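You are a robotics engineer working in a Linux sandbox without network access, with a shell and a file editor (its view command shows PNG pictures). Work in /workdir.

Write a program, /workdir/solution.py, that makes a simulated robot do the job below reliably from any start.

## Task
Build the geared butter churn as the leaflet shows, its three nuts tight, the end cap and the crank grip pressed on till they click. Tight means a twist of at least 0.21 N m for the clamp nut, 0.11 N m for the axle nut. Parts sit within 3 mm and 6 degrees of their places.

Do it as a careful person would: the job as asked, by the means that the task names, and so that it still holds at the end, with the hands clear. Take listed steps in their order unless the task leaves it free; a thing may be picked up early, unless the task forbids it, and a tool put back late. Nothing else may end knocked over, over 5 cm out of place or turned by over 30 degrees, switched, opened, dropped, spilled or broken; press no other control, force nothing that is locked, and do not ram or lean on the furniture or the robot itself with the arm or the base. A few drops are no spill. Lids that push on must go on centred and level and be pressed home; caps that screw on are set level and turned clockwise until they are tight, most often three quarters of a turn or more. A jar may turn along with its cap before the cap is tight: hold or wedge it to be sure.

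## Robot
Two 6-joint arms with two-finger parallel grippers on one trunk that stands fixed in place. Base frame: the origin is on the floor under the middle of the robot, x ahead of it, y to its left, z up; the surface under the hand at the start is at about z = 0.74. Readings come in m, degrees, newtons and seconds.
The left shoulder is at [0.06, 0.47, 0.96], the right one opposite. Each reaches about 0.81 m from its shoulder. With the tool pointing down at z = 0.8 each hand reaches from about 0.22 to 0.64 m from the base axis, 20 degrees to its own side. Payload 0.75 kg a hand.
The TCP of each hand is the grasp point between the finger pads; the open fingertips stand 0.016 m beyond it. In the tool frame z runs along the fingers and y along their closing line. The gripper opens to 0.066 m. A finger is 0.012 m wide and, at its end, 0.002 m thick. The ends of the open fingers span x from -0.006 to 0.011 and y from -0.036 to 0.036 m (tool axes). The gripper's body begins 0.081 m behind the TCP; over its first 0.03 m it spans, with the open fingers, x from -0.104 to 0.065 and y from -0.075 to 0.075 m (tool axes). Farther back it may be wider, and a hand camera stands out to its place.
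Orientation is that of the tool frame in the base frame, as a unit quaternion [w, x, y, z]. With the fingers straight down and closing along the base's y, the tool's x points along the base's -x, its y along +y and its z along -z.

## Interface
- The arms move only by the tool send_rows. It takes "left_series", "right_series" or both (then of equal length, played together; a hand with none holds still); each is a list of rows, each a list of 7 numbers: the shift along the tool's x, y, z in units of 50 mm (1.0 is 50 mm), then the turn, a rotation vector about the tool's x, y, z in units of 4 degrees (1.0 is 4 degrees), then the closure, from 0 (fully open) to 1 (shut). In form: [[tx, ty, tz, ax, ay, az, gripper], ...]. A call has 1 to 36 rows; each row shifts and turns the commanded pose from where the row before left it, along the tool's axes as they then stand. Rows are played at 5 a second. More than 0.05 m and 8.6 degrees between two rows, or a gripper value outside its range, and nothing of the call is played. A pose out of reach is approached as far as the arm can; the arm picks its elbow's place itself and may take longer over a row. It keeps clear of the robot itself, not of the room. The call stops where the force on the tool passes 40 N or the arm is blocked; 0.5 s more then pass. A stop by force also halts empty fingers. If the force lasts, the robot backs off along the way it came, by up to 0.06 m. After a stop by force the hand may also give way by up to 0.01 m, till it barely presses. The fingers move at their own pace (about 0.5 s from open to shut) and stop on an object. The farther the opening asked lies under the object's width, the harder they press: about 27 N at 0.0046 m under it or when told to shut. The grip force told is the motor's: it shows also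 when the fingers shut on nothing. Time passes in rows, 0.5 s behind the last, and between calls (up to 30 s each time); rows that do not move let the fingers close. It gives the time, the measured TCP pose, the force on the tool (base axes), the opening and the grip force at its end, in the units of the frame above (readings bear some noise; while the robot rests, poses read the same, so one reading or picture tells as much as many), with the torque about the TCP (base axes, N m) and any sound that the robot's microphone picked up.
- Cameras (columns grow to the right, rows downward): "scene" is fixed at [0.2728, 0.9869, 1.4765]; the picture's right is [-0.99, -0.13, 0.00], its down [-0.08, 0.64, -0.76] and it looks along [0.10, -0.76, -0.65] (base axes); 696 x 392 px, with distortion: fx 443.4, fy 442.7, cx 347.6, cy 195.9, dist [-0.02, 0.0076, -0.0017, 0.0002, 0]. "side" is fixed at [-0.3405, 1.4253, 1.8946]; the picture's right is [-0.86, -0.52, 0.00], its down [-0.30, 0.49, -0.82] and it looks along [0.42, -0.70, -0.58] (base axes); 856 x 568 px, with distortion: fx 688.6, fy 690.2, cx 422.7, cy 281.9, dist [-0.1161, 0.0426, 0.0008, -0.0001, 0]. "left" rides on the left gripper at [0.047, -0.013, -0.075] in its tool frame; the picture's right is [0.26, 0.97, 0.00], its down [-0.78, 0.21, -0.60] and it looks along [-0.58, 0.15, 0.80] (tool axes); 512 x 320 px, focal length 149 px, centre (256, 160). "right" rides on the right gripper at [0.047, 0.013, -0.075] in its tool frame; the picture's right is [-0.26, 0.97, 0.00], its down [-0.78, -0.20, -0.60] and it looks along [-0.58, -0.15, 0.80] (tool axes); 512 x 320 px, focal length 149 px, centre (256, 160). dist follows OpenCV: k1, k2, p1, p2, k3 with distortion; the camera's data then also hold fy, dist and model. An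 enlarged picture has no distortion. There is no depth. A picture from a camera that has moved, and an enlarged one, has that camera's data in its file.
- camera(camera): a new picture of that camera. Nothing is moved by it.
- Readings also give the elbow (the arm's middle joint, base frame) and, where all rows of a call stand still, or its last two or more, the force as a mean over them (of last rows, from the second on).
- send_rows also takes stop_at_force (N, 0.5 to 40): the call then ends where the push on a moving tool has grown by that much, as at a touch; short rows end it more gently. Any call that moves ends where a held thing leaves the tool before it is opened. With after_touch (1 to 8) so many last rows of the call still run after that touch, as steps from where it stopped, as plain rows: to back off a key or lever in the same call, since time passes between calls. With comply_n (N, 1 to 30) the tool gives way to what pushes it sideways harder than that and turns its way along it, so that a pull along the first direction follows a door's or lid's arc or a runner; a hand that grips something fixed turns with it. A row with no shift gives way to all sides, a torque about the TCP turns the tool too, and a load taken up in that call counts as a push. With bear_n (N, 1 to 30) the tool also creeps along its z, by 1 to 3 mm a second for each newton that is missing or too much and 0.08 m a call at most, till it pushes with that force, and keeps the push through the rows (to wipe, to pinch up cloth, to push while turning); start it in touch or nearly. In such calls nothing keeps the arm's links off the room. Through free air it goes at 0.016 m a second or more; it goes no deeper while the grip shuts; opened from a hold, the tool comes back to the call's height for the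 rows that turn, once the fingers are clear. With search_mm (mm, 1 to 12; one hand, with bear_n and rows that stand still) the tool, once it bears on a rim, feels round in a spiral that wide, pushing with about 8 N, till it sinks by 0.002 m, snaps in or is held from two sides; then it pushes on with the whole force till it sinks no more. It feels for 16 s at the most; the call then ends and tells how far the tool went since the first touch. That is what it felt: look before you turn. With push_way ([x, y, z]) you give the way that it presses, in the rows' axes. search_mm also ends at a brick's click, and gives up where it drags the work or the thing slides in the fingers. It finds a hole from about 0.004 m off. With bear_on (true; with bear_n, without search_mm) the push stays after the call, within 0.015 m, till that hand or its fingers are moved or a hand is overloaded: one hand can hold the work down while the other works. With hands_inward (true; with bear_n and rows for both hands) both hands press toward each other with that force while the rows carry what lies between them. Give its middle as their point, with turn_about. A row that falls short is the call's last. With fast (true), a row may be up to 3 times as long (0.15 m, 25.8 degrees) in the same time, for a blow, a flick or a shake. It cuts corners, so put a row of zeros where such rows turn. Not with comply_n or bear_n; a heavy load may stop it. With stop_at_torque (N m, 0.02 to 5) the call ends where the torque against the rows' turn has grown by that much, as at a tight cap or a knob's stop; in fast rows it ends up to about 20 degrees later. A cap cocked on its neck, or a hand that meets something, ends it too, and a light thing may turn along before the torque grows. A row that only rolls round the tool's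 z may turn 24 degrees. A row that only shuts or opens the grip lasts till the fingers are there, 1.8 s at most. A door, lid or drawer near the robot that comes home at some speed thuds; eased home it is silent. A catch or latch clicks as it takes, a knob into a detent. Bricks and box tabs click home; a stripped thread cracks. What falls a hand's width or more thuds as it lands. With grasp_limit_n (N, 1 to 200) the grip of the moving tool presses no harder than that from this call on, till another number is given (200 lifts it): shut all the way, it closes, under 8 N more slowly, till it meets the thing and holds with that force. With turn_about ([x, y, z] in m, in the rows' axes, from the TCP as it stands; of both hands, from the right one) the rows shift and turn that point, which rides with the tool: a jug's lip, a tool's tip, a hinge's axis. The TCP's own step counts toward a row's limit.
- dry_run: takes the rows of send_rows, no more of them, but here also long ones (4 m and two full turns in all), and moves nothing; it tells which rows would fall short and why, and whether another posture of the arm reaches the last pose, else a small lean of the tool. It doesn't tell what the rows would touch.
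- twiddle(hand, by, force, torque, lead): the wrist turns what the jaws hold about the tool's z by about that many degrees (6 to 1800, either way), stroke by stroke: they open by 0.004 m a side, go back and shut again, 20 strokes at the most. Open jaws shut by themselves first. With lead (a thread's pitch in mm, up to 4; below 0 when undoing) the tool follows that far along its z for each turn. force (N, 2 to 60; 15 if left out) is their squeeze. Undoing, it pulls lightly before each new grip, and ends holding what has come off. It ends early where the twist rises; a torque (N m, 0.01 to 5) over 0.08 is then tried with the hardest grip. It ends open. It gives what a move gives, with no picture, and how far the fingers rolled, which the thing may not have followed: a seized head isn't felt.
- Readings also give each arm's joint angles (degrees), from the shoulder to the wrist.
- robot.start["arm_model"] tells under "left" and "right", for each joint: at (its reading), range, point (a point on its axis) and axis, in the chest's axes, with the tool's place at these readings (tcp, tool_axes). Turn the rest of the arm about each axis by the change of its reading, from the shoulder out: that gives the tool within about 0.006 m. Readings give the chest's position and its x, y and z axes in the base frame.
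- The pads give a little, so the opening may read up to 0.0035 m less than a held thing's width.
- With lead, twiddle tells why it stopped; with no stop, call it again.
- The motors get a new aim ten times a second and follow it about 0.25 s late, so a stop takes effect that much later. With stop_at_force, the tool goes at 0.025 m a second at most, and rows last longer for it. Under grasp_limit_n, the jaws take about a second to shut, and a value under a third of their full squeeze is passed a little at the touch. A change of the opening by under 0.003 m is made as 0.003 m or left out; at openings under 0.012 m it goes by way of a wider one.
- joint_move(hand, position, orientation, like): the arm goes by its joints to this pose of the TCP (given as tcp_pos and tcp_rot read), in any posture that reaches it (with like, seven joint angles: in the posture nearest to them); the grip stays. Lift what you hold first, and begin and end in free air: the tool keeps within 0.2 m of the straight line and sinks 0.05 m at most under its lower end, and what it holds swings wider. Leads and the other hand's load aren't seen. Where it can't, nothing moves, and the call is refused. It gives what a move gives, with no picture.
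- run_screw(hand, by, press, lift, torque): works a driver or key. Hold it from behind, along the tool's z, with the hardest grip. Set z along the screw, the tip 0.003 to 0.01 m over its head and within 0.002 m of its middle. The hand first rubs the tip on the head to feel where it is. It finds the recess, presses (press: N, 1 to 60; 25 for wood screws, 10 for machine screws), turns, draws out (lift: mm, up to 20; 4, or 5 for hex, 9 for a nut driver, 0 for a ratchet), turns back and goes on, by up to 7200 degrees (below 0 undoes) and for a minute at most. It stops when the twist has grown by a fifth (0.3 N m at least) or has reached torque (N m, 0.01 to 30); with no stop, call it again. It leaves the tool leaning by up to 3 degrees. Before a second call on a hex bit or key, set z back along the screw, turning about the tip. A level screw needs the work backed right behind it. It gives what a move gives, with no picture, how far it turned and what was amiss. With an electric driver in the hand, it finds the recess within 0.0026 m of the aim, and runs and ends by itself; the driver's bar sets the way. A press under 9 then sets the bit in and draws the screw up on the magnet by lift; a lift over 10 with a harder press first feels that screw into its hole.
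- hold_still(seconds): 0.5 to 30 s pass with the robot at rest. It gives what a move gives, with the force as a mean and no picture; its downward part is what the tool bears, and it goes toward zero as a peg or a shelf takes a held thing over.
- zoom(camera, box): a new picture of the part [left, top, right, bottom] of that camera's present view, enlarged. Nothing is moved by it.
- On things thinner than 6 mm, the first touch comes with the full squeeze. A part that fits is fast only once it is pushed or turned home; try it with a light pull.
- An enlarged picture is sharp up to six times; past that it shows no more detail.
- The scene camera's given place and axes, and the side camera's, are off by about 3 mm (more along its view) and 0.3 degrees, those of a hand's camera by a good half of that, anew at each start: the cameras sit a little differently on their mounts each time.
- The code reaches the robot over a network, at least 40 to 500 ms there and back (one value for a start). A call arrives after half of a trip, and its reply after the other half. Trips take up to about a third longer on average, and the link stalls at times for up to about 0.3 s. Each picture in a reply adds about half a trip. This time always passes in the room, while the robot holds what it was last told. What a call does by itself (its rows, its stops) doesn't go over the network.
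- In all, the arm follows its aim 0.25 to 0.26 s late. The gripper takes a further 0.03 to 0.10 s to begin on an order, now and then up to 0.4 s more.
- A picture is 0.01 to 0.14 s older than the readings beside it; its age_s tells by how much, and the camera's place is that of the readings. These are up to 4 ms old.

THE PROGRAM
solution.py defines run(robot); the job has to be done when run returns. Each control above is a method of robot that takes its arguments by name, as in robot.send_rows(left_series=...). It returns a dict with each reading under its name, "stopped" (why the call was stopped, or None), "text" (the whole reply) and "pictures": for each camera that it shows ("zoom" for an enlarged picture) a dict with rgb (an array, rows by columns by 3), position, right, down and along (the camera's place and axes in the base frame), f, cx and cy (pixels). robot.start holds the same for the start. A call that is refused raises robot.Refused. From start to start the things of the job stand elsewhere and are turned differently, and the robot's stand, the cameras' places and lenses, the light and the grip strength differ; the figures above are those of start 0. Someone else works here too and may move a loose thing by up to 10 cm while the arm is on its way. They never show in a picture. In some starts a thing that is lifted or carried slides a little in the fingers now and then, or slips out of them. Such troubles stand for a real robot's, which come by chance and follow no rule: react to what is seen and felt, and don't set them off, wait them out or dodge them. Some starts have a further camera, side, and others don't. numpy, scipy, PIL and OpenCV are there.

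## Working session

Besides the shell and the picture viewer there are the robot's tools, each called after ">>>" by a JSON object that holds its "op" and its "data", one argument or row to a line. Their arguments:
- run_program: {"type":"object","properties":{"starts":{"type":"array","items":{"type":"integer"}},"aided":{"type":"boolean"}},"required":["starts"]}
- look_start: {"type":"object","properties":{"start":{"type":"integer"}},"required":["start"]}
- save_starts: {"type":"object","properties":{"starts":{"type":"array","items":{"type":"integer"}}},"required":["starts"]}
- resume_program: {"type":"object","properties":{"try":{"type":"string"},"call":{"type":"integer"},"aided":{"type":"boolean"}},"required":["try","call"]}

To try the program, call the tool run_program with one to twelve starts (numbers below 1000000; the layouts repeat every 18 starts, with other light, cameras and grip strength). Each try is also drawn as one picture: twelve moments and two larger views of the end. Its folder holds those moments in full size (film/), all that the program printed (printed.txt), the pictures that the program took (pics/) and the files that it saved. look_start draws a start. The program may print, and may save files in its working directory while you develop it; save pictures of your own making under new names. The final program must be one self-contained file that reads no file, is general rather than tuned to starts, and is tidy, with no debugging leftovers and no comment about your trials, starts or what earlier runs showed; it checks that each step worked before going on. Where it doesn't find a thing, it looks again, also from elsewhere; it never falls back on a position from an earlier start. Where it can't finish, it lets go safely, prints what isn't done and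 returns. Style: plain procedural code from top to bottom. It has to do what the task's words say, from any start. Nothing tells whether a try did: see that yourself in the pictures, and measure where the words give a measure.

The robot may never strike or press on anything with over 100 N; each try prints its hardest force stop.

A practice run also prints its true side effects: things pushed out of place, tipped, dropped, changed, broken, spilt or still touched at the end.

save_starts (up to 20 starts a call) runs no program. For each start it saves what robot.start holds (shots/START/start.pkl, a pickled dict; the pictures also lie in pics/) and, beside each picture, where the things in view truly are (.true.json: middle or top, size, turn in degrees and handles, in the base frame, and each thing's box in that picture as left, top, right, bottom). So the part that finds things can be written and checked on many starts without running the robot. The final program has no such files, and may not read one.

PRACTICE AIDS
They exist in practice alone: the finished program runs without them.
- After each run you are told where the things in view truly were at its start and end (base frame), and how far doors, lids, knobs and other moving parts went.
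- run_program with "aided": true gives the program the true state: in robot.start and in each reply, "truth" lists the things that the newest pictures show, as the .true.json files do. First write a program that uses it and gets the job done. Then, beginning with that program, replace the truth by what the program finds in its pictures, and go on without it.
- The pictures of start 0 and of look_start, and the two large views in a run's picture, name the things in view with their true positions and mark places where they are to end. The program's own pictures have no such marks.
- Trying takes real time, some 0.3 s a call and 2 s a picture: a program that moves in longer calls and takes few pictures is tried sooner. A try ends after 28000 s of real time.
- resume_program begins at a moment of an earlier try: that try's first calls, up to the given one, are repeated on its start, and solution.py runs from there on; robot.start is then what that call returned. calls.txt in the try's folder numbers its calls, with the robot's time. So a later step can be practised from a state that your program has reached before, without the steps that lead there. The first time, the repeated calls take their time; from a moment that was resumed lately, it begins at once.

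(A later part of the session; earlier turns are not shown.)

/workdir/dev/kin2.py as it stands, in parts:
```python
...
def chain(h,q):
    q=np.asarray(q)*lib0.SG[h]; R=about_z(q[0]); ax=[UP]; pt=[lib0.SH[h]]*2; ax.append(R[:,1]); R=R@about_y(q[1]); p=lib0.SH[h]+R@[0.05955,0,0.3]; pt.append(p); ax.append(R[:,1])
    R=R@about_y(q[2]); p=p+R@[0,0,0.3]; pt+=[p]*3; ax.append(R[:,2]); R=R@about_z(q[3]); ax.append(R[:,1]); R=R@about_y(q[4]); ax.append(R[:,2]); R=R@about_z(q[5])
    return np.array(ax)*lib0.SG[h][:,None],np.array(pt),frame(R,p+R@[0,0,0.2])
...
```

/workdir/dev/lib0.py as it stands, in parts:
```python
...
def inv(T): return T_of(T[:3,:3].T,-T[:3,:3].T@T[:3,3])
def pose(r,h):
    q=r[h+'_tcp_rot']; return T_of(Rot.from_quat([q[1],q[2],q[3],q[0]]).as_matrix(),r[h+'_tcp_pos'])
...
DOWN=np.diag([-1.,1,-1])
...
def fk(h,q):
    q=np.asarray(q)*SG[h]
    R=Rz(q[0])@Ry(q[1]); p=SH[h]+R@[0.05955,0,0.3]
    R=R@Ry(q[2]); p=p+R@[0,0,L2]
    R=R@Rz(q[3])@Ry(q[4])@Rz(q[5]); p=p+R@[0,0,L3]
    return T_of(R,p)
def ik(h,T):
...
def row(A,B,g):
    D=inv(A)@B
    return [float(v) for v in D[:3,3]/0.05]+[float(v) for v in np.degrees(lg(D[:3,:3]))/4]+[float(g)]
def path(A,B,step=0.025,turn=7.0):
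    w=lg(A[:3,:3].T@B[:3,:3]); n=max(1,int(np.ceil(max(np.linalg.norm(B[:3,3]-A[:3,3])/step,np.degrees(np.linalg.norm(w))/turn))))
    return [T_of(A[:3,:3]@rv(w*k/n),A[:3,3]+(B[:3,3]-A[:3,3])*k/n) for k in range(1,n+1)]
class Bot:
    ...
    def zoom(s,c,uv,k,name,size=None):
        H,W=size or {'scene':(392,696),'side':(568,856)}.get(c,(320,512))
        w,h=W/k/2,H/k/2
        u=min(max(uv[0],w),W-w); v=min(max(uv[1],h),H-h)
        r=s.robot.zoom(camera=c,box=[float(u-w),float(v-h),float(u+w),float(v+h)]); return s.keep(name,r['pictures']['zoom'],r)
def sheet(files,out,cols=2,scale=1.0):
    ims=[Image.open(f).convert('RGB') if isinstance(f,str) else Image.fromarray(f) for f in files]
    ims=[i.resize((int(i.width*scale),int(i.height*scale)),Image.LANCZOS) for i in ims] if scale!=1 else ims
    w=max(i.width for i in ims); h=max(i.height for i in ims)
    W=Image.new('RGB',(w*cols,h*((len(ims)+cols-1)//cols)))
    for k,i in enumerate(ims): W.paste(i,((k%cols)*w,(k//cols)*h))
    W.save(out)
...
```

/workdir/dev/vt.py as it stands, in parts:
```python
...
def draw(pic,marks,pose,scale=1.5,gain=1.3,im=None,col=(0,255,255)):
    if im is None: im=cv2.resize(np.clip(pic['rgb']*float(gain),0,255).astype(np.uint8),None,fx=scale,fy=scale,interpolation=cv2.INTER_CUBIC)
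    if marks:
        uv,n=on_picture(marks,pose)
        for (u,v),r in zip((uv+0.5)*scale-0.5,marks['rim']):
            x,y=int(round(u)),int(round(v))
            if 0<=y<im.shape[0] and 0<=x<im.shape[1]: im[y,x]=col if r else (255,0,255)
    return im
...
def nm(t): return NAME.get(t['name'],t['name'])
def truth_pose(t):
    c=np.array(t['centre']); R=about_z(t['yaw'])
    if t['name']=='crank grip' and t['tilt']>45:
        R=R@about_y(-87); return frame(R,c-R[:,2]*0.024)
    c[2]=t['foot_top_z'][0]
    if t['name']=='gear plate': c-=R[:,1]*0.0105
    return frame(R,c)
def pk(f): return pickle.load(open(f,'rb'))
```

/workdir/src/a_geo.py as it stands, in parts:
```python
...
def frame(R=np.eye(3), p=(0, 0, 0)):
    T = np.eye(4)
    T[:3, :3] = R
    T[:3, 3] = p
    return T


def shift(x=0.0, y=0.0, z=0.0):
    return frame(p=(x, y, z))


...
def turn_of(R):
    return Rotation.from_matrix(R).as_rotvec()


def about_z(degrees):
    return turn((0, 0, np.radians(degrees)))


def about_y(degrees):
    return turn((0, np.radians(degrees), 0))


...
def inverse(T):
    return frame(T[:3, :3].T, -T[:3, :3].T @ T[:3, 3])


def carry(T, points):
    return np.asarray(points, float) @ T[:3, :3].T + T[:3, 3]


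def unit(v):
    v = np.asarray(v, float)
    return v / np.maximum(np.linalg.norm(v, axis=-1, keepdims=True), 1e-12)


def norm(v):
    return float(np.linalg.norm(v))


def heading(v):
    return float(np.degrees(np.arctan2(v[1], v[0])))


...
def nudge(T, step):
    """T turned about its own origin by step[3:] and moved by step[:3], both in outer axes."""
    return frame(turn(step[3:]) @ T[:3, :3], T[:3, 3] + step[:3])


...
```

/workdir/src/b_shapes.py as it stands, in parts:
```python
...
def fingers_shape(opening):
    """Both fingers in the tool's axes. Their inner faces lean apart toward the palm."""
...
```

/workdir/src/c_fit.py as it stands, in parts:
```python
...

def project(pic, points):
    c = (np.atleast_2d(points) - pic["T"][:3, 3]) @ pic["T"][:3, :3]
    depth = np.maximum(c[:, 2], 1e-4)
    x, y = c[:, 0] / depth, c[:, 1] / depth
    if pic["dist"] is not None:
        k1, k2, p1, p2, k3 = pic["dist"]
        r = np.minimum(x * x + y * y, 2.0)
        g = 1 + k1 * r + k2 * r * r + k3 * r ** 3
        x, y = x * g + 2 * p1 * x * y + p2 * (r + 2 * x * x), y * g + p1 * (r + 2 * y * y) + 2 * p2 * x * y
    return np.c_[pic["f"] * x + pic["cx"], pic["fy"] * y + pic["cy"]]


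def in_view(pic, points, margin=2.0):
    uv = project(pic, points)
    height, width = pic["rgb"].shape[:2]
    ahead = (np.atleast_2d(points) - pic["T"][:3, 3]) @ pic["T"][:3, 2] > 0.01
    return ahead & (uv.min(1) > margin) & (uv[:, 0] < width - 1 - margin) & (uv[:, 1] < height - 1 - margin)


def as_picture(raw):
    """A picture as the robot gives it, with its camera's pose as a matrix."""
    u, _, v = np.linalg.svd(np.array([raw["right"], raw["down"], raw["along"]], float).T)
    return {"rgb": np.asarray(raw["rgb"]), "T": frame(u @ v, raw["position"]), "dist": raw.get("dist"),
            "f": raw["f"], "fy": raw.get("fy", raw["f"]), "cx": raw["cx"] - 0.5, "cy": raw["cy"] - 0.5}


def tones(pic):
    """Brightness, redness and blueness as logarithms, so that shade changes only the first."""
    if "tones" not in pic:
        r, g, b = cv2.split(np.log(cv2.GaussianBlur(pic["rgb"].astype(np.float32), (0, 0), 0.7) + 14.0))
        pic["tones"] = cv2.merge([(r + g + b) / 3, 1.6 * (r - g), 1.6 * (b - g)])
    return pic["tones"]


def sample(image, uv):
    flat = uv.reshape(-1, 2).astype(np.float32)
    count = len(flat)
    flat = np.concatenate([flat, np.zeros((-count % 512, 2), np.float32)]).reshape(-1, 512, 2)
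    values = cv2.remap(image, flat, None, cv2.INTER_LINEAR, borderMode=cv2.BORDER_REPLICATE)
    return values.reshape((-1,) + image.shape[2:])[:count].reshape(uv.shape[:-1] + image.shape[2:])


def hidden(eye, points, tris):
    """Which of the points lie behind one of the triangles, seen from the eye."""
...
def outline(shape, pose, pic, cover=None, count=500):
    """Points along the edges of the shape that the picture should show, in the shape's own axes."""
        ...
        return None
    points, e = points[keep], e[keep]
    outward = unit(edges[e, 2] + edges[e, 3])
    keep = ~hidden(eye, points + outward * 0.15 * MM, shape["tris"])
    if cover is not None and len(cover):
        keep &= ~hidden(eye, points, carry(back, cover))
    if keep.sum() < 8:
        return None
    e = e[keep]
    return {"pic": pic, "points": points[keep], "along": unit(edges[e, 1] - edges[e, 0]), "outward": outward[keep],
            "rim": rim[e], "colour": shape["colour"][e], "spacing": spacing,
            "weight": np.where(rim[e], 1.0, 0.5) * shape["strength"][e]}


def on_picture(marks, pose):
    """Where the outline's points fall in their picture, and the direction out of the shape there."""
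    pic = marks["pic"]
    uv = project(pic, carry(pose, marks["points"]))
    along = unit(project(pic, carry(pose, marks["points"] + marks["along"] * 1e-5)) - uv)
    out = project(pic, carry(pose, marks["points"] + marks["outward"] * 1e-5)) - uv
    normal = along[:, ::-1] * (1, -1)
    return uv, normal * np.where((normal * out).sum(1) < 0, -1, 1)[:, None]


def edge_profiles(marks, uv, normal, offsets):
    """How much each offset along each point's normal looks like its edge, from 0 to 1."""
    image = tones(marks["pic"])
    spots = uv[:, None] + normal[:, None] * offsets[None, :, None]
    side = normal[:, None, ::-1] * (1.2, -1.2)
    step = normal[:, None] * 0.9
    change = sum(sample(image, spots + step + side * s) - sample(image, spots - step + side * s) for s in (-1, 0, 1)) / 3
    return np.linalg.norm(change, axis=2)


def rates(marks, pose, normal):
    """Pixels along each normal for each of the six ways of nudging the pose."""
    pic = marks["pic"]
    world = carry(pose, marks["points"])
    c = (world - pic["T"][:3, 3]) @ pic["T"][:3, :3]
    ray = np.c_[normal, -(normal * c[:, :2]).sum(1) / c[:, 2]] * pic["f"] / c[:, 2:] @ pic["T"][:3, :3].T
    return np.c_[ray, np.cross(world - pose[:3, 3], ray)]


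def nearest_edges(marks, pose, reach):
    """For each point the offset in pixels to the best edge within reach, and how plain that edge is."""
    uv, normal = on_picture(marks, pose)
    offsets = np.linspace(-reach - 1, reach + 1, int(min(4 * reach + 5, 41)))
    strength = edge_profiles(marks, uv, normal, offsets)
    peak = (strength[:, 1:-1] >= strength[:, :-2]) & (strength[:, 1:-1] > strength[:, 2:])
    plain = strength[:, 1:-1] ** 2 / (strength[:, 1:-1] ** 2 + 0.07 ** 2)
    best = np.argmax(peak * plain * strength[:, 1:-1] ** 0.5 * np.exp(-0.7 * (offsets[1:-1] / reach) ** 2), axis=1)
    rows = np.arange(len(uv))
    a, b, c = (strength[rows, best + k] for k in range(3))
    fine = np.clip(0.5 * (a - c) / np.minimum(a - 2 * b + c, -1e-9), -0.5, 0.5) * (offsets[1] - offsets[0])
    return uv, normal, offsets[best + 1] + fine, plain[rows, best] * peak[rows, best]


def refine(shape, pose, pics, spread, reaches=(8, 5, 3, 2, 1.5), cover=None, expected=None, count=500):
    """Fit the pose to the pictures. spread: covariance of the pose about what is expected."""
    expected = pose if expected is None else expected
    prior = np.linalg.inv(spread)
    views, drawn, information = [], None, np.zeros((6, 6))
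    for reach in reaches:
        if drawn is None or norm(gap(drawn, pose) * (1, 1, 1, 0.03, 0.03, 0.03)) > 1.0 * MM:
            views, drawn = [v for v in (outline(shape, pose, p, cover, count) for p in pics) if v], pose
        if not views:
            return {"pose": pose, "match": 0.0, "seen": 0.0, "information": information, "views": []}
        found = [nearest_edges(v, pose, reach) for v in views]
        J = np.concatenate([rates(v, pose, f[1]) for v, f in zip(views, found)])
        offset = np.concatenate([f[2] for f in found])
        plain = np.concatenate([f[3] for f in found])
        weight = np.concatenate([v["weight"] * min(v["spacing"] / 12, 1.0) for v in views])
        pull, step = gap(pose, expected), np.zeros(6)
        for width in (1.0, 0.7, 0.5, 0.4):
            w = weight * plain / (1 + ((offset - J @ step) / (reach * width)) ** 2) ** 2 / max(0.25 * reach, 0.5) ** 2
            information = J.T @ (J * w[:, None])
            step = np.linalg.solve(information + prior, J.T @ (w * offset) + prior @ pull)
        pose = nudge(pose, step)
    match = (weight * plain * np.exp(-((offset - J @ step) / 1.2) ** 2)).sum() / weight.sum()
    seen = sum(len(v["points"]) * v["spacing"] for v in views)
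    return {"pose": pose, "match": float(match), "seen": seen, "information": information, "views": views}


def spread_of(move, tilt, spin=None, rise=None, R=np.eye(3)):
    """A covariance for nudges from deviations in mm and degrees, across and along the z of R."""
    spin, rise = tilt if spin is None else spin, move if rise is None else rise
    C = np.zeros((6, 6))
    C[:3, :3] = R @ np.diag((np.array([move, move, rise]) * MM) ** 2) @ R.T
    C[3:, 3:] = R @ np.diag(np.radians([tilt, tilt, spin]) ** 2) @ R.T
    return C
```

```bash
cd /workdir; rm -f /tmp/a.png; cat > /tmp/t2.py <<'EOF'
import sys; sys.path.insert(0,'/workdir/dev')
from vt import *
exec(open('/workdir/dev/kin2.py').read().split('def model')[0].split('\n',3)[3])
best=[]
for s in range(18):
    st=pk(f'shots/{s}/start.pkl')
    for c in ('scene','side'):
        for h in ('left','right'):
            pic=as_picture(st['pictures'][c]); T=lib0.pose(st,h); v=unit(T[:3,3]-pic['T'][:3,3])
            if in_view(pic,carry(T,[(0,0,0),(0,0,-.25)]),10).all(): best.append((abs(v@T[:3,1]),abs(v@T[:3,0]),s,c,h))
ims=[]
for b in sorted(best,key=lambda b:-b[0])[:2]+sorted(best,key=lambda b:-b[1])[:1]:
    s,c,h=b[2:]; st=pk(f'shots/{s}/start.pkl'); pic=as_picture(st['pictures'][c]); T=lib0.pose(st,h); print(b)
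    im=cv2.resize(np.clip(pic['rgb']*1.6,0,255).astype(np.uint8),None,fx=3,fy=3,interpolation=cv2.INTER_CUBIC)
    P=np.array([(x,y,z) for x in (-.104,.065) for y in (-.075,.075) for z in (-.081,-.111)]); uv=(project(pic,carry(T,P))*3+1).astype(int)
    for i in range(8):
        for j in (1,2,4): cv2.line(im,tuple(uv[i].tolist()),tuple(uv[i^j].tolist()),(0,255,255),1)
    ax,pt,_=chain(h,lib0.ik(h,T)); uv=(project(pic,np.r_[pt,[T[:3,3]]])*3+1).astype(np.int32); cv2.polylines(im,[uv],False,(255,0,0),1)
    ims.append(cv2.getRectSubPix(im,(520,620),tuple((project(pic,carry(T,(0,0,-.12)))[0]*3).tolist())))
sheet(ims,'/tmp/a.png',3)
EOF
python3 /tmp/t2.py
```

```text
(np.float64(0.8514538256670527), np.float64(0.14663519403275507), 10, 'scene', 'left')
(np.float64(0.8483864993091336), np.float64(0.31153662366702667), 15, 'side', 'left')
(np.float64(0.3371291540818658), np.float64(0.7286677137336859), 12, 'side', 'right')
```

View /tmp/a.png

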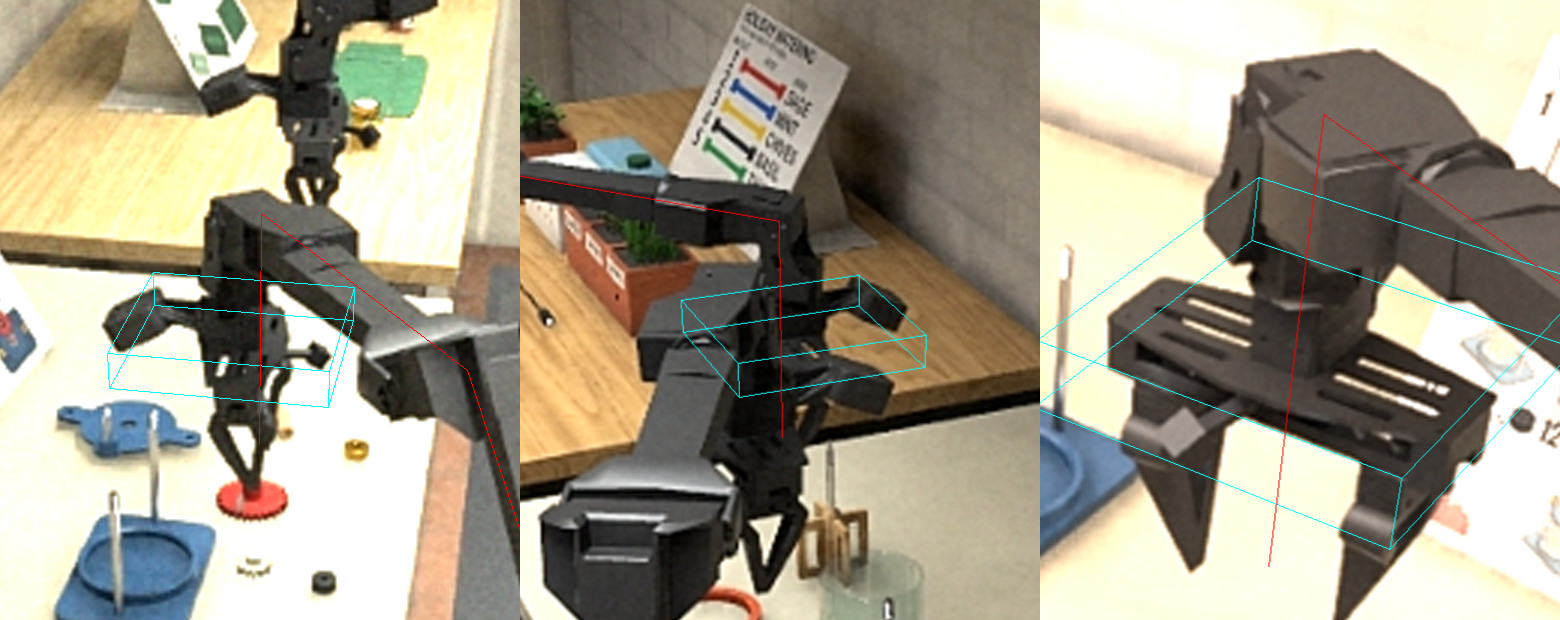

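```bash
cd /workdir
python3 - <<'EOF'
s=open('src/c_fit.py').read()
a=s.index('def tones'); b=s.index('def sample')
s=s[:a]+'''def slopes(pic, blur):
    """Steps of brightness, redness and blueness to the right and downward, as shares of the light there."""
    if blur not in pic["slopes"]:
        rgb = pic["rgb"].astype(np.float32) + 14
        soft = cv2.GaussianBlur(rgb, (0, 0), blur)
        light = cv2.blur(cv2.blur(soft, (int(2 * blur) * 2 + 7,) * 2), (7, 7))
        gain = 2.5 * np.hypot(blur, 0.9) / 8
        pic["slopes"][blur] = [cv2.transform(cv2.Sobel(soft, -1, k, 1 - k) / light, TONES * gain) for k in (1, 0)]
    return pic["slopes"][blur]


'''+s[b:]
s=s.replace('''"cx": raw["cx"] - 0.5, "cy": raw["cy"] - 0.5}''','''"cx": raw["cx"] - 0.5, "cy": raw["cy"] - 0.5, "slopes": {}}''')
s=s.replace('''def project(pic, points):''','''TONES = np.array([[1 / 3, 1 / 3, 1 / 3], [1.6, -1.6, 0], [0, -1.6, 1.6]])
TINTS = np.zeros((10, 2))
TINTS[[BLUE, WOOD, ORANGE, BRASS, GREEN, RED]] = (-0.51, 0.57), (0.26, -0.33), (1.05, -0.36), (0.35, -1.15), (-0.9, -0.53), (1.2, 0)


def project(pic, points):''')
a=s.index('    e = e[keep]\n    return {"pic"'); b=s.index('def on_picture')
s=s[:a]+'''    points, outward, e = points[keep], outward[keep], e[keep]
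    beside = points + outward * 2.5 * np.linalg.norm(points - eye, axis=1, keepdims=True) / pic["f"]
    outer = rim[e] & ~hidden(eye, eye + 3 * (beside - eye), shape["tris"])
    colour = shape["colour"][e]
    return {"pic": pic, "points": points, "along": unit(edges[e, 1] - edges[e, 0]), "outward": outward, "edge": e,
            "tint": unit(TINTS[colour]) * outer[:, None], "faint": np.where(colour == GLASS, 0.04, 0.1), "spacing": spacing,
            "weight": np.where(outer, 1.0, 0.5) * shape["strength"][e]}


'''+s[b:]
a=s.index('def edge_profiles'); b=s.index('def rates')
s=s[:a]+'''def likeness(marks, spots, normal, blur):
    """How much each of a point's spots looks like its edge (1 at most), and the size of the step there."""
    right, down = (sample(s, spots) for s in slopes(marks["pic"], blur))
    nx, ny = normal.astype(np.float32).T[:, :, None, None]
    across, along = right * nx + down * ny, down * nx - right * ny
    power, stray = np.einsum("nkj,nkj->nk", across, across), np.einsum("nkj,nkj->nk", along, along)
    step = np.sqrt(power)
    fall = -np.einsum("nkj,nj->nk", across[:, :, 1:], marks["tint"])
    wrong = marks["tint"].any(1)[:, None] * (1 - np.clip(fall / (0.3 * step + 0.02), 0, 1))
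    return (power - stray) / (power + stray + marks["faint"][:, None] ** 2) * (1 - 0.7 * wrong), step


'''+s[b:]
a=s.index('    strength = edge_profiles'); b=s.index('    rows = np.arange(len(uv))')
s=s[:a]+'''    plain, strength = likeness(marks, uv[:, None] + normal[:, None] * offsets[:, None], normal, 0.7)
    peak = (strength[:, 1:-1] >= strength[:, :-2]) & (strength[:, 1:-1] > strength[:, 2:])
    plain = np.maximum(plain[:, 1:-1], 0)
    best = np.argmax(peak * plain * strength[:, 1:-1] ** 0.3 * np.exp(-0.7 * (offsets[1:-1] / reach) ** 2), axis=1)
'''+s[b:]
a=s.index('def refine'); b=s.index('def spread_of')
s=s[:a]+'''def refine(shape, pose, pics, spread, expected, cover=None, reaches=(4, 3, 2, 1.5, 1.5)):
    """Draw the pose to the nearest edges. spread: covariance of the pose about what is expected."""
    prior = np.linalg.inv(spread)
    views, drawn = [], None
    for reach in reaches:
        if drawn is None or norm(gap(drawn, pose) * (1, 1, 1, 0.03, 0.03, 0.03)) > 1.0 * MM:
            views, drawn = [v for v in (outline(shape, pose, p, cover) for p in pics) if v], pose
        if not views:
            return dict(NO_FIT, pose=pose)
        found = [nearest_edges(v, pose, reach) for v in views]
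        J = np.concatenate([rates(v, pose, f[1]) for v, f in zip(views, found)])
        offset = np.concatenate([f[2] for f in found])
        plain = np.concatenate([f[3] for f in found])
        weight = np.concatenate([v["weight"] * min(v["spacing"] / 12, 1.0) for v in views])
        pull, step = gap(pose, expected), np.zeros(6)
        for width in (1.0, 0.7, 0.5, 0.4):
            w = weight * plain / (1 + ((offset - J @ step) / (reach * width)) ** 2) ** 2 / max(0.25 * reach, 0.5) ** 2
            information = J.T @ (J * w[:, None])
            step = np.linalg.solve(information + prior, J.T @ (w * offset) + prior @ pull)
        pose = nudge(pose, step)
    match = float((weight * plain * np.exp(-((offset - J @ step) / 1.2) ** 2)).sum() / weight.sum())
    surprise = float((pull - step) @ prior @ (pull - step))
    return {"pose": pose, "match": match, "worth": match - 0.004 * surprise, "information": information, "views": views,
            "seen": sum(len(v["points"]) * v["spacing"] for v in views)}


def seek(shape, pose, pic, spread, cover, count):
    """The best few poses on a grid along the ways in which the spread moves the outline most."""
    marks = outline(shape, pose, pic, cover, 140)
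    if marks is None:
        return []
    uv, normal = on_picture(marks, pose)
    root = np.linalg.cholesky(spread)
    moves = np.stack([rates(marks, pose, normal * 0 + way) @ root for way in np.eye(2)], 1)
    across = np.einsum("nk,nkj->nj", normal, moves)
    squares, ways = np.linalg.eigh(across.T @ across / len(uv))
    sizes, pitch = np.sqrt(np.maximum(squares, 1e-9)), 2.0
    while np.prod(2 * np.round(3.2 * sizes / pitch - 0.3) + 1) > 2500:
        pitch *= 1.1
    ends = np.round(3.2 * sizes / pitch - 0.3)
    nodes = np.stack(np.meshgrid(*[np.arange(-n, n + 1) for n in ends]), -1).reshape(-1, 6)
    nodes = nodes[np.linalg.norm(nodes * pitch / sizes, axis=1) < 3.8]
    steps = nodes * pitch / sizes @ ways.T
    spots = uv[:, None] + np.einsum("nkj,mj->nmk", moves, steps, optimize=True)
    score = marks["weight"] @ likeness(marks, spots, normal, float(round(0.7 * pitch)))[0] / marks["weight"].sum()
    score -= 0.004 * (steps ** 2).sum(1)
    poses, top = [], score.max()
    while len(poses) < count and score.max() >= top - 0.15:
        best = np.argmax(score)
        poses.append(nudge(pose, root @ steps[best]))
        score[np.abs(nodes - nodes[best]).max(1) <= 1] = -9
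    if pitch < 2.7:
        return poses
    narrow = root @ ways * np.minimum(0.45 * pitch / sizes, 1)
    return [p for coarse in poses for p in seek(shape, coarse, pic, narrow @ narrow.T, cover, 1)]


def fit(shape, pose, pics, spread, cover=None, count=3):
    """The pose near the given one at which the shape suits the pictures best."""
    fits = [refine(shape, first, pics, spread, pose, cover) for first in seek(shape, pose, pics[0], spread, cover, count)]
    return max(fits + [dict(NO_FIT, pose=pose)], key=lambda f: f["worth"])


'''+s[b:]
s=s.replace('''

def project(pic, points):''','''
NO_FIT = {"match": 0.0, "worth": -1.0, "seen": 0.0, "information": np.zeros((6, 6)), "views": []}


def project(pic, points):''')
open('src/c_fit.py','w').write(s)
v=open('dev/vt.py').read().replace("marks['rim']","marks['weight']>0.6"); open('dev/vt.py','w').write(v)
EOF
cat > dev/t_fit.py <<'EOF'
from vt import *
U=np.array([1e3,1e3,1e3,57.3,57.3,57.3]); rng=np.random.default_rng(0); R={}
for f in sorted(glob.glob('runs/004_*/s*_*.pkl'))+sorted(glob.glob('runs/005_*/*_z.pkl')):
    p=pk(f); pic=as_picture(p)
    L=[t for t in p['truth'] if nm(t) in SHAPES and t['name'].replace(' ','_') in f]
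    if not L: continue
    t=min(L,key=lambda t:norm(project(pic,t['centre'])[0]-np.array(pic['rgb'].shape[1::-1])/2)); n=nm(t); T=truth_pose(t)
    sp=spread_of(5,1.5 if '005' in f else 0.4,3); out=[]; t0=time.time()
    for k in range(3):
        r=fit(SHAPES[n],nudge(T,np.linalg.cholesky(sp)@rng.normal(size=6)*0.8*(k>0)),[pic],sp); out.append(r['match'])
    R.setdefault(n,[]).append('/'.join('%d'%(100*m) for m in out)); R.setdefault(n+' t',[]).append((time.time()-t0)/3)
for n in SHAPES: print('%-11s %.2fs'%(n,np.mean(R[n+' t'])),*R[n])
EOF
OMP_NUM_THREADS=1 python3 dev/t_fit.py
```

```text
stand       0.10s 76/76/76 45/45/45 62/62/63 70/71/70 64/64/64 71/71/71 64/64/64
jar         0.07s 67/67/68 28/26/29 51/52/51 56/56/57 55/54/53 54/54/54 52/50/52
paddle      0.05s 61/61/61 68/68/68 74/74/74 63/63/62 76/77/77 70/72/71 64/64/64
seal ring   0.06s 78/78/78 76/76/76 72/72/72 72/72/72 73/73/73 73/73/73 77/77/77
gear plate  0.07s 73/74/73 72/73/72 69/69/68 73/73/73 73/72/73 72/72/73 78/78/79
clamp nut   0.06s 75/77/75 55/55/56 73/74/73 71/72/71 67/67/67 72/71/72 61/60/61 74/73/74 74/75/74 73/73/73 67/67/67 78/78/79 72/72/72 48/48/48
bush        0.06s 79/79/79 73/73/73 66/66/67 83/82/83 71/71/71 76/75/75 67/67/67
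small gear  0.06s 64/64/63 60/59/59 54/55/53 66/66/66 57/55/57 63/62/62 66/66/65
end cap     0.04s 94/94/94 89/88/88 92/93/93 94/94/94 96/96/97 92/92/92 88/88/89
large gear  0.10s 70/71/71 72/72/71 63/62/62 72/73/73 70/70/70 71/73/72 71/70/71
axle nut    0.06s 68/68/67 59/58/58 69/67/69 72/72/71 70/70/69 24/24/25 47/47/47
crank grip  0.06s 14/13/14 15/13/15 70/70/71 82/83/83 80/79/79 75/75/75 80/80/80
```

```bash
cd /workdir; cat > src/d_belief.py <<'EOF'


# ---------------------------------------------------------------- the arms' geometry (degrees, from the shoulder)

HANDS = ("left", "right")
SIDE = {"left": 1, "right": -1}
UPPER_ARM, FOREARM, HAND_LENGTH = np.array([0.05955, 0, 0.3]), 0.3, 0.2
LOWEST = np.array([-120, -90, 36, -100, 15, -168])
HIGHEST = np.array([120, 68, 170, 100, 122, 168])


def chain(q):
    """The tool's pose, and each joint's axis with a point on it."""
    upper = about_z(q[0]) @ about_y(q[1])
    fore = upper @ about_y(q[2])
    rolled = fore @ about_z(q[3])
    tool = rolled @ about_y(q[4]) @ about_z(q[5])
    elbow = upper @ UPPER_ARM
    wrist = elbow + fore[:, 2] * FOREARM
    axes = np.array([UP, upper[:, 1], upper[:, 1], fore[:, 2], rolled[:, 1], tool[:, 2]])
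    return frame(tool, wrist + tool[:, 2] * HAND_LENGTH), axes, np.array([0 * UP, 0 * UP, elbow, wrist, wrist, wrist])


def angles(T):
    """The joint angles for a tool pose, elbow up; the arm stretches toward a pose that is too far."""
    wrist, upper = T[:3, 3] - HAND_LENGTH * T[:3, 2], norm(UPPER_ARM)
    bend = np.arccos(np.clip((wrist @ wrist - upper ** 2 - FOREARM ** 2) / (2 * upper * FOREARM), -1, 1))
    lean = np.arctan2(norm(wrist[:2]), wrist[2]) - np.arctan2(FOREARM * np.sin(bend), upper + FOREARM * np.cos(bend))
    kink = np.arctan2(UPPER_ARM[0], UPPER_ARM[2])
    M = (about_z(heading(wrist)) @ about_y(np.degrees(lean + bend))).T @ T[:3, :3]
    return np.degrees([np.arctan2(wrist[1], wrist[0]), lean - kink, bend + kink,
                       np.arctan2(M[1, 2], M[0, 2]), np.arccos(np.clip(M[2, 2], -1, 1)), np.arctan2(M[2, 1], -M[2, 0])])


def allowed(q):
    return bool((q > LOWEST).all() and (q < HIGHEST).all())


# ---------------------------------------------------------------- what the robot believes
# Arms, cameras and parts form one tree of frames. Each frame has six unknowns (for a flange, the errors of the
# joint readings), all share one covariance, and every fitted picture is a Kalman update of them all.

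PARTS = ("stand", "jar", "paddle", "seal ring", "gear plate", "clamp nut 1", "clamp nut 2", "bush", "small gear",
         "end cap", "large gear", "axle nut", "crank grip")
FRAMES = PARTS + ("leaflet", "scene", "side") + tuple(h + k for h in HANDS for k in (" shoulder", " flange", "", " camera"))
SLOT = {name: slice(6 * k, 6 * k + 6) for k, name in enumerate(FRAMES)}
DOUBT = np.zeros((6 * len(FRAMES),) * 2)
PARENT, POSE, ARM = {}, {}, {}
FLEX = spread_of(1.0, 0.25)


def kind(part):
    return part.rstrip(" 12")


def put(name, parent, pose, spread):
    """Believe afresh that the frame has this pose in its parent's axes (None: the base frame)."""
    PARENT[name], POSE[name] = parent, pose
    DOUBT[SLOT[name]] = DOUBT[:, SLOT[name]] = 0
    DOUBT[SLOT[name], SLOT[name]] = spread


def loosen(name, spread):
    DOUBT[SLOT[name], SLOT[name]] += spread


def world(name):
    return np.eye(4) if name is None else world(PARENT[name]) @ POSE[name]


def lineage(name):
    return [] if name is None else [name] + lineage(PARENT[name])


def set_joints(hand, q):
    """Take new joint readings. The flex that was seen in one posture fades as the arm leaves it."""
    arm = ARM[hand]
    kept = np.exp(-norm(q - arm["joints"]) / 70)
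    DOUBT[SLOT[hand]] *= kept
    DOUBT[:, SLOT[hand]] *= kept
    loosen(hand, FLEX * (1 - kept ** 2))
    POSE[hand] = nudge(np.eye(4), kept * gap(np.eye(4), POSE[hand]))
    arm["joints"] = q
    POSE[hand + " flange"] = chain(q + arm["errors"])[0]


def joints_for(hand, T):
    """What the joints will read when the tool truly has this pose."""
    return angles(inverse(world(hand + " shoulder")) @ T @ inverse(POSE[hand])) - ARM[hand]["errors"]


def sway(name, point):
    """How the unknowns move a point that rides with the frame, and turn it."""
    H = np.zeros((6, len(DOUBT)))
    for link in lineage(name):
        above = world(PARENT[link])
        if link.endswith("flange"):
            arm = ARM[link.split()[0]]
            _, axes, points = chain(arm["joints"] + arm["errors"])
            axes = axes @ above[:3, :3].T
            H[:, SLOT[link]] = np.c_[np.cross(axes, point - carry(above, points)), axes].T
        else:
            axes = above[:3, :3].T
            H[:, SLOT[link]] = np.block([[axes, 0 * axes], [np.cross(axes, point - carry(above, POSE[link][:3, 3])), axes]]).T
    return H


def sway_between(name, other):
    point = world(name)[:3, 3]
    return sway(name, point) - sway(other, point)


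def doubt_between(name, other):
    H = sway_between(name, other)
    return H @ DOUBT @ H.T + spread_of(0.02, 0.01)


def learn(name, camera, found, floor):
    """Update the belief with a fit that was made from it. floor: the covariance that no picture can beat."""
    seen = inverse(world(camera)) @ found["pose"]
    H, before = sway_between(name, camera), doubt_between(name, camera)
    information = np.linalg.solve(np.eye(6) + found["information"] @ floor, found["information"])
    weight = np.linalg.solve(np.eye(6) + information @ before, information)
    trusted = before @ np.linalg.solve(np.eye(6) + information @ before, np.linalg.solve(
        np.eye(6) + found["information"] @ floor, np.linalg.inv(before) + found["information"]))
    seen = inverse(world(camera)) @ nudge(world(name), trusted @ gap(world(name), found["pose"]))
    gain = DOUBT @ H.T @ np.linalg.inv(before)
    for _ in range(3):
        step = gain @ gap(world(name), world(camera) @ seen)
        for link in POSE:
            if link.endswith("flange"):
                arm = ARM[link.split()[0]]
                arm["errors"] = arm["errors"] + np.degrees(step[SLOT[link]])
                POSE[link] = chain(arm["joints"] + arm["errors"])[0]
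            else:
                POSE[link] = nudge(POSE[link], step[SLOT[link]])
    shrunk = DOUBT - DOUBT @ H.T @ weight @ H @ DOUBT
    DOUBT[:] = (shrunk + shrunk.T) / 2
EOF
python3 - <<'EOF'
import numpy as np
# check of the algebra for the floor: MAP with information I, prior S -> MAP with I_eff
rng=np.random.default_rng(0); A=rng.normal(size=(6,6)); S=A@A.T; B=rng.normal(size=(6,6)); I=B@B.T; C=rng.normal(size=(6,6)); F=C@C.T*.1; z=rng.normal(size=6); E=np.eye(6)
m=np.linalg.solve(np.linalg.inv(S)+I,I@z); Ie=np.linalg.solve(E+I@F,I); me=np.linalg.solve(np.linalg.inv(S)+Ie,Ie@z)
tr=S@np.linalg.solve(E+Ie@S,np.linalg.solve(E+I@F,np.linalg.inv(S)+I)); print(me,tr@m)
EOF
```

```text
[-1.01626138 -0.07783648  0.35528175 -0.37065207 -0.02396202  0.19999312] [-1.01626138 -0.07783648  0.35528175 -0.37065207 -0.02396202  0.19999312]
```

```bash
cd /workdir; python3 - <<'EOF'
s=open('src/d_belief.py').read()
a=s.index('    seen = inverse(world(camera)) @ found["pose"]'); b=s.index('    gain = DOUBT')
s=s[:a]+'''    H, before = sway_between(name, camera), doubt_between(name, camera)
    damping = np.linalg.inv(np.eye(6) + found["information"] @ floor)
    blend = np.linalg.inv(np.eye(6) + damping @ found["information"] @ before) @ damping
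    trusted = before @ blend @ (np.linalg.inv(before) + found["information"]) @ gap(world(name), found["pose"])
    seen = inverse(world(camera)) @ nudge(world(name), trusted)
'''+s[b:]
s=s.replace('DOUBT @ H.T @ weight @ H @ DOUBT','DOUBT @ H.T @ blend @ found["information"] @ H @ DOUBT')
open('src/d_belief.py','w').write(s)
EOF
cat > src/e_move.py <<'EOF'


# ---------------------------------------------------------------- room around the arm

TABLE = 0.74
FULL_OPENING = 0.066
HAND_BOXES = np.array([[(-33, -75, -122), (33, 75, -81)], [(-112, -25, -150), (0, 25, -81)],
                       [(0, -28, -105), (66, 28, -62)], [(-40, -38, -232), (40, 38, -120)]]) * MM
HAND_CORNERS = np.array([[box[k >> j & 1, j] for j in range(3)] for box in HAND_BOXES for k in range(8)])


def cloud_of(shape, spacing=5 * MM):
    """Points on the shape's edges, no nearer to each other than they need be."""
    ends = shape["edges"][:, :2]
    counts = (np.linalg.norm(ends[:, 1] - ends[:, 0], axis=1) / spacing).astype(int) + 2
    points = np.concatenate([np.linspace(a, b, n) for (a, b), n in zip(ends, counts)])
    return points[np.unique(np.round(points / spacing), axis=0, return_index=True)[1]]


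CLOUDS = {name: cloud_of(shape) for name, shape in SHAPES.items()}
RADIUS = {name: np.hypot(*cloud[:, :2].T).max() for name, cloud in CLOUDS.items()}
HEIGHT = {name: shape["edges"][:, :2, 2].max() for name, shape in SHAPES.items()}
PLATFORM = np.array([(0.17, y, z) for y in np.arange(-0.7, 0.7, 0.015) for z in (0.78, 0.81, 0.835)])


def known_things(without=()):
    return [name for name in POSE if kind(name) in SHAPES and not set(lineage(name)) & set(without)]


def obstacles(without=()):
    return np.concatenate([PLATFORM] + [carry(world(name), CLOUDS[kind(name)]) for name in known_things(tuple(without) + HANDS)])


def tool_at(hand, q):
    return world(hand + " shoulder") @ chain(q + ARM[hand]["errors"])[0] @ POSE[hand]


def clearance(hand, q, opening, cloud, load=None):
    """About how far hand, forearm and load keep from the cloud and the table. load: (kind, pose in the hand)."""
    shoulder = world(hand + " shoulder")
    tool, _, joints = chain(q + ARM[hand]["errors"])
    tool, (elbow, wrist) = shoulder @ tool, carry(shoulder, joints[2:4])
    gaps = [0.06, carry(tool, HAND_CORNERS)[:, 2].min() - TABLE]
    p = carry(inverse(tool), cloud)
    p = p[np.einsum("ij,ij->i", p, p) < 0.27 ** 2]
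    if len(p):
        x, y, back = p[:, 0] / MM, (np.abs(p[:, 1]) - opening / 2) / MM, 16 - p[:, 2] / MM
        gaps.append(MM * np.max([-back, back - 97, -26 - x, x - 28, 0.94 * (-1.4 - 0.36 * back - x), 0.96 * (x - 8.7 - 0.29 * back),
                                 -y, y - 28, 0.92 * (y - 2 - 0.44 * back)], axis=0).min())
        gaps += [np.maximum(low - p, p - high).max(1).min() for low, high in HAND_BOXES]
    high = cloud[cloud[:, 2] > min(elbow[2], wrist[2]) - 0.1] - elbow
    if len(high):
        share = np.clip(high @ (wrist - elbow) / FOREARM ** 2, 0, 1)
        gaps.append(np.linalg.norm(high - share[:, None] * (wrist - elbow), axis=1).min() - 0.04)
    if load:
        name, pose = load[0], tool @ load[1]
        p = carry(inverse(pose), cloud)
        gaps.append(np.max([np.hypot(p[:, 0], p[:, 1]) - RADIUS[name], -p[:, 2], p[:, 2] - HEIGHT[name]], axis=0).min())
        gaps.append(carry(pose, CLOUDS[name])[:, 2].min() - TABLE)
    return min(gaps)


# ---------------------------------------------------------------- moving
# A joint rests off its command by a steady bias and, against its last way, by its friction band. Both are
# added to what is sent; the bias is measured anew after each free move.

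BAND = np.array([0.15, 0.4, 0.2, 0.08, 0.08, 0.15])


class Setback(Exception):
    """A step went wrong in a way that a fresh look and another try may mend."""


def read_pose(reply, hand):
    w, x, y, z = reply[hand + "_tcp_rot"]
    return frame(Rotation.from_quat([x, y, z, w]).as_matrix(), reply[hand + "_tcp_pos"])


def take_readings(reply):
    for hand in HANDS:
        set_joints(hand, angles(inverse(ARM[hand]["shoulder"]) @ read_pose(reply, hand)))
        ARM[hand]["opening"] = reply[hand + "_gripper_width"]
    return reply


def take_over(hand):
    """After the robot has moved the arm by itself, its command is where the arm is."""
    ARM[hand].update(aim=ARM[hand]["joints"], slack=np.zeros(6))


def row_between(A, B, closure):
    step = inverse(A) @ B
    return [float(v) for v in np.r_[step[:3, 3] / 0.05, np.degrees(turn_of(step[:3, :3])) / 4, closure]]


def rows_needed(a, b, stride=0.04):
    step = gap(chain(a)[0], chain(b)[0])
    return int(max(norm(step[:3]) / stride, np.degrees(norm(step[3:])) / 7.5, np.abs(a - b).max() / 9)) + 1


def play(robot, hand, goals, free=True, **options):
    """Take the joints through the goals, one to a row. free: nothing is touched, so the bias can be measured."""
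    arm, rows = ARM[hand], []
    for goal in list(goals) + [goals[-1]]:
        way = goal + arm["bias"] - (arm["aim"] - arm["slack"])
        arm["slack"] = np.where(np.abs(way) > 0.025, np.sign(way) * BAND, arm["slack"])
        aim = goal + arm["bias"] + arm["slack"]
        poses = [chain(q)[0] for q in np.linspace(arm["aim"], aim, rows_needed(arm["aim"], aim, 0.047) + 1)]
        rows += [row_between(A, B, arm["closure"]) for A, B in zip(poses, poses[1:])]
        arm["aim"] = aim
    for first in range(0, len(rows), 36):
        reply = take_readings(robot.send_rows(**{hand + "_series": rows[first:first + 36]}, **options))
        if reply["stopped"]:
            take_over(hand)
            return reply
    if free:
        arm["bias"] = np.clip(arm["aim"] - arm["slack"] - arm["joints"], -3, 3)
    return reply


def move(robot, hand, goals):
    reply = play(robot, hand, goals)
    if reply["stopped"]:
        raise Setback(reply["stopped"])


def set_opening(robot, hand, opening):
    ARM[hand]["closure"] = float(np.clip(1 - opening / FULL_OPENING, 0, 1))
    reply = take_readings(robot.send_rows(**{hand + "_series": [[0.0] * 6 + [ARM[hand]["closure"]]] * 2}))
    if reply["stopped"]:
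        take_over(hand)
    return reply


def within_reach(hand, T):
    """The joints for the pose, drawn in toward the shoulder as far as is needed."""
    inward = unit((ARM[hand]["shoulder"][:3, 3] - T[:3, 3]) * (1, 1, 0))
    for way in np.arange(0, 0.2, 0.002):
        q = joints_for(hand, shift(*inward * way) @ T)
        if q[2] > LOWEST[2] - 4:
            break
    return q


def line(hand, A, B, stride=0.02):
    step = gap(A, B)
    count = int(max(norm(step[:3]) / stride, np.degrees(norm(step[3:])) / 6)) + 1
    return [within_reach(hand, nudge(A, step * k / count)) for k in range(1, count + 1)]


def raised(T, height):
    return shift(z=height) @ T


def load_of(hand):
    return next(((kind(part), POSE[part]) for part in PARTS if PARENT.get(part) == hand), None)


def route(hand, goal):
    """Up, across and down to the goal, no higher than is needed to pass well clear of everything."""
    here, cloud, load = world(hand), obstacles(), load_of(hand)
    choices = []
    for height in np.arange(min(here[2, 3], goal[2, 3]), 1.13, 0.025):
        up = line(hand, here, raised(here, max(height - here[2, 3], 0)), 0.03)
        down = line(hand, goal, raised(goal, max(height - goal[2, 3], 0)), 0.025)[::-1] + [within_reach(hand, goal)]
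        count = rows_needed(up[-1], down[0], 0.033)
        across = list(np.linspace(up[-1], down[0], count + 1)[1:])
        room = min(clearance(hand, q, ARM[hand]["opening"], cloud, load) for q in across[:-1] or across)
        choices.append((min(room, 0.024) - 0.01 * height, up + up[-1:] + across + down))
        if room > 0.024:
            break
    return max(choices, key=lambda choice: choice[0])[1]


def travel(robot, hand, goal):
    move(robot, hand, route(hand, goal))


def settle(robot, hand, goal, tolerance=0.5 * MM, tries=5):
    """Go the short way to the pose, and correct till the tool is over it."""
    for _ in range(tries):
        move(robot, hand, line(hand, world(hand), goal, 0.012))
        miss = gap(world(hand), goal)
        if norm(miss[:2]) < tolerance and abs(miss[2]) < 2 * tolerance:
            break


def park(robot, hand):
    travel(robot, hand, frame(about_z(25 * SIDE[hand]) @ DOWN, (0.33, 0.63 * SIDE[hand], 1.03)))
EOF
cat > src/f_look.py <<'EOF'


# ---------------------------------------------------------------- looking

LENS = {}
LEAST_MATCH = {"jar": 0.22}
FLOOR = spread_of(0.12, 0.15)


def eye_of(camera):
    return camera + " camera" if camera in HANDS else camera


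def snapshot(robot, camera, box=None):
    if box is None:
        raw = robot.camera(camera=camera)["pictures"][camera]
    else:
        raw = robot.zoom(camera=camera, box=[float(v) for v in box])["pictures"]["zoom"]
    return dict(as_picture(raw), camera=camera, T=world(eye_of(camera)))


def close_up(robot, camera, points, margin):
    """An enlarged picture of the points with so many metres around them."""
    lens = dict(LENS[camera], T=world(eye_of(camera)))
    size = np.array(lens["rgb"].shape[1::-1], float)
    uv = np.clip(project(lens, points), 0, size)
    border = margin * lens["f"] / norm(points.mean(0) - lens["T"][:3, 3]) + 3
    half = size / 2 * np.clip(((np.ptp(uv, axis=0) + 2 * border) / size).max(), 1 / 6, 1)
    middle = np.clip((uv.min(0) + uv.max(0)) / 2, half, size - half)
    return snapshot(robot, camera, np.r_[middle - half, middle + half] if half[0] < 0.45 * size[0] else None)


def cover_for(name, camera):
    """All the triangles that may stand between the camera and the thing."""
    tris = [carry(world(other), SHAPES[kind(other)]["tris"]) for other in known_things() if other != name]
    if camera in HANDS:
        tris.append(carry(world(camera), fingers_shape(ARM[camera]["opening"] - 0.6 * MM)["tris"] * (1.04, 1, 1) + (0, 0, 0.5 * MM)))
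    return np.concatenate(tris + [np.zeros((0, 3, 3))])


def examine(name, pics):
    """Fit the thing where it is believed to be. The pictures are from one camera that hasn't moved since."""
    camera = pics[0]["camera"]
    for pic in pics:
        pic["T"] = world(eye_of(camera))
    return fit(SHAPES[kind(name)], world(name), pics, doubt_between(name, eye_of(camera)), cover_for(name, camera))


def convincing(name, found):
    return found["match"] > LEAST_MATCH.get(name, 0.42) and found["seen"] > 60


def observe(name, pics):
    found = examine(name, pics)
    if convincing(name, found):
        learn(name, eye_of(pics[0]["camera"]), found, FLOOR)
    return convincing(name, found)


def picture_of(robot, camera, name, above=-1.0):
    """A close-up of the thing, or of what is higher on it than the given height."""
    cloud = CLOUDS[kind(name)]
    margin = 2.5 * np.sqrt(np.linalg.eigvalsh(doubt_between(name, eye_of(camera))[:3, :3]).max())
    return close_up(robot, camera, carry(world(name), cloud[cloud[:, 2] > above]), margin)


def look(robot, camera, name):
    return observe(name, [picture_of(robot, camera, name)])


def calibrate_camera(robot, hand):
    """Learn from the fingers' outline how the camera sits on the hand."""
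    for opening in (0.024, FULL_OPENING):
        set_opening(robot, hand, opening)
        pics = [snapshot(robot, hand), snapshot(robot, hand, (164, 80, 348, 195))]
        found = fit(fingers_shape(ARM[hand]["opening"]), world(hand), pics[::-1], doubt_between(hand, eye_of(hand)))
        if found["match"] > 0.4:
            learn(hand, eye_of(hand), found, spread_of(0.15, 0.3))


def begin(start):
    for table in (PARENT, POSE, ARM, LENS):
        table.clear()
    DOUBT[:] = 0
    for camera, raw in start["pictures"].items():
        LENS[camera] = as_picture(raw)
        if camera not in HANDS:
            put(camera, None, LENS[camera]["T"], spread_of(3, 0.3, rise=6, R=LENS[camera]["T"][:3, :3]))
    chest = frame(np.array(start["chest axes"]).T, start["chest position"])
    for hand in HANDS:
        shoulder = chest @ shift(0.06, 0.47 * SIDE[hand])
        q = angles(inverse(shoulder) @ read_pose(start, hand))
        ARM[hand] = {"shoulder": shoulder, "joints": q, "errors": np.zeros(6), "aim": q, "slack": np.zeros(6),
                     "bias": np.zeros(6), "closure": 0.0, "opening": start[hand + "_gripper_width"]}
        put(hand + " shoulder", None, shoulder, spread_of(8, 0.3))
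        put(hand + " flange", hand + " shoulder", chain(q)[0], np.diag(np.radians([1.5, 1, 1, 3.5, 2.2, 2.6]) ** 2))
        put(hand, hand + " flange", np.eye(4), FLEX)
        mount = about_z(-14.86 * SIDE[hand]) @ about_y(-36.66) @ about_z(90)
        put(eye_of(hand), hand, frame(mount, (0.047, -0.0126 * SIDE[hand], -0.075)), spread_of(2, 0.25))
EOF
cat > /tmp/t2.py <<'EOF'
import sys; sys.path.insert(0,'/workdir/dev')
from vt import *
R={'left':[],'right':[]}
for s in range(18):
    st=pk(f'shots/{s}/start.pkl'); begin(st)
    for h in HANDS: R[h].append(gap(POSE[h+' camera'],inverse(read_pose(st,h))@LENS[h]['T'])*[1e3,1e3,1e3,57.3,57.3,57.3])
    if s<6: print(st['chest position'],st['chest axes'],ARM['left']['joints'].round(1),st['left_joint angles'])
for h in HANDS: print(np.mean(R[h],0),np.std(R[h],0))
print({k:len(v) for k,v in CLOUDS.items()})
EOF
python3 /tmp/t2.py
```

```text
[0.0002, 0.0, 0.96] [[1.0, 0.0, 0.0], [0.0, 1.0, 0.0], [0.0, 0.0, 1.0]] [-24.9   8.8  86.1  -0.1  86.2 -24.7] [24.9, 8.9, 0.0, 86.1, 0.1, 86.2, 24.8]
[-0.0, -0.0, 0.9601] [[1.0, 0.0, 0.0], [0.0, 1.0, 0.0], [0.0, 0.0, 1.0]] [-52.6  20.6  77.   -0.   83.8 -52.5] [52.6, 20.6, 0.0, 77.0, 0.0, 83.8, 52.4]
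[-0.0, -0.0, 0.96] [[1.0, 0.0, 0.0], [0.0, 1.0, 0.0], [0.0, 0.0, 1.0]] [-26.1  11.   87.4   0.   83.  -26. ] [26.1, 10.9, 0.0, 87.5, 0.0, 82.9, 26.0]
[0.0, 0.0, 0.9599] [[1.0, 0.0, 0.0], [0.0, 1.0, 0.0], [0.0, 0.0, 1.0]] [-39.2   2.1  88.   -0.   91.  -39. ] [39.3, 2.1, 0.0, 88.1, 0.0, 91.0, 39.0]
[-0.0001, -0.0001, 0.9601] [[1.0, 0.0, 0.0], [0.0, 1.0, 0.0], [0.0, 0.0, 1.0]] [-40.2   6.6  80.4   0.   94.2 -40.1] [40.2, 6.6, 0.0, 80.5, 0.0, 94.2, 40.1]
[-0.0001, 0.0, 0.96] [[1.0, 0.0, 0.0], [0.0, 1.0, 0.0], [0.0, 0.0, 1.0]] [-41.3  11.5  88.8  -0.   80.9 -41.2] [41.4, 11.5, 0.0, 88.8, 0.0, 80.9, 41.2]
[ 0.186 -0.141  0.34  -0.007  0.027  0.009] [0.313 0.437 0.151 0.083 0.062 0.043]
[ 0.172 -0.118 -0.187 -0.048  0.036 -0.008] [0.228 0.235 0.119 0.05  0.068 0.037]
{'stand': 966, 'jar': 2481, 'paddle': 570, 'seal ring': 404, 'gear plate': 365, 'clamp nut': 112, 'bush': 84, 'small gear': 156, 'end cap': 40, 'large gear': 403, 'axle nut': 84, 'crank grip': 172}
```

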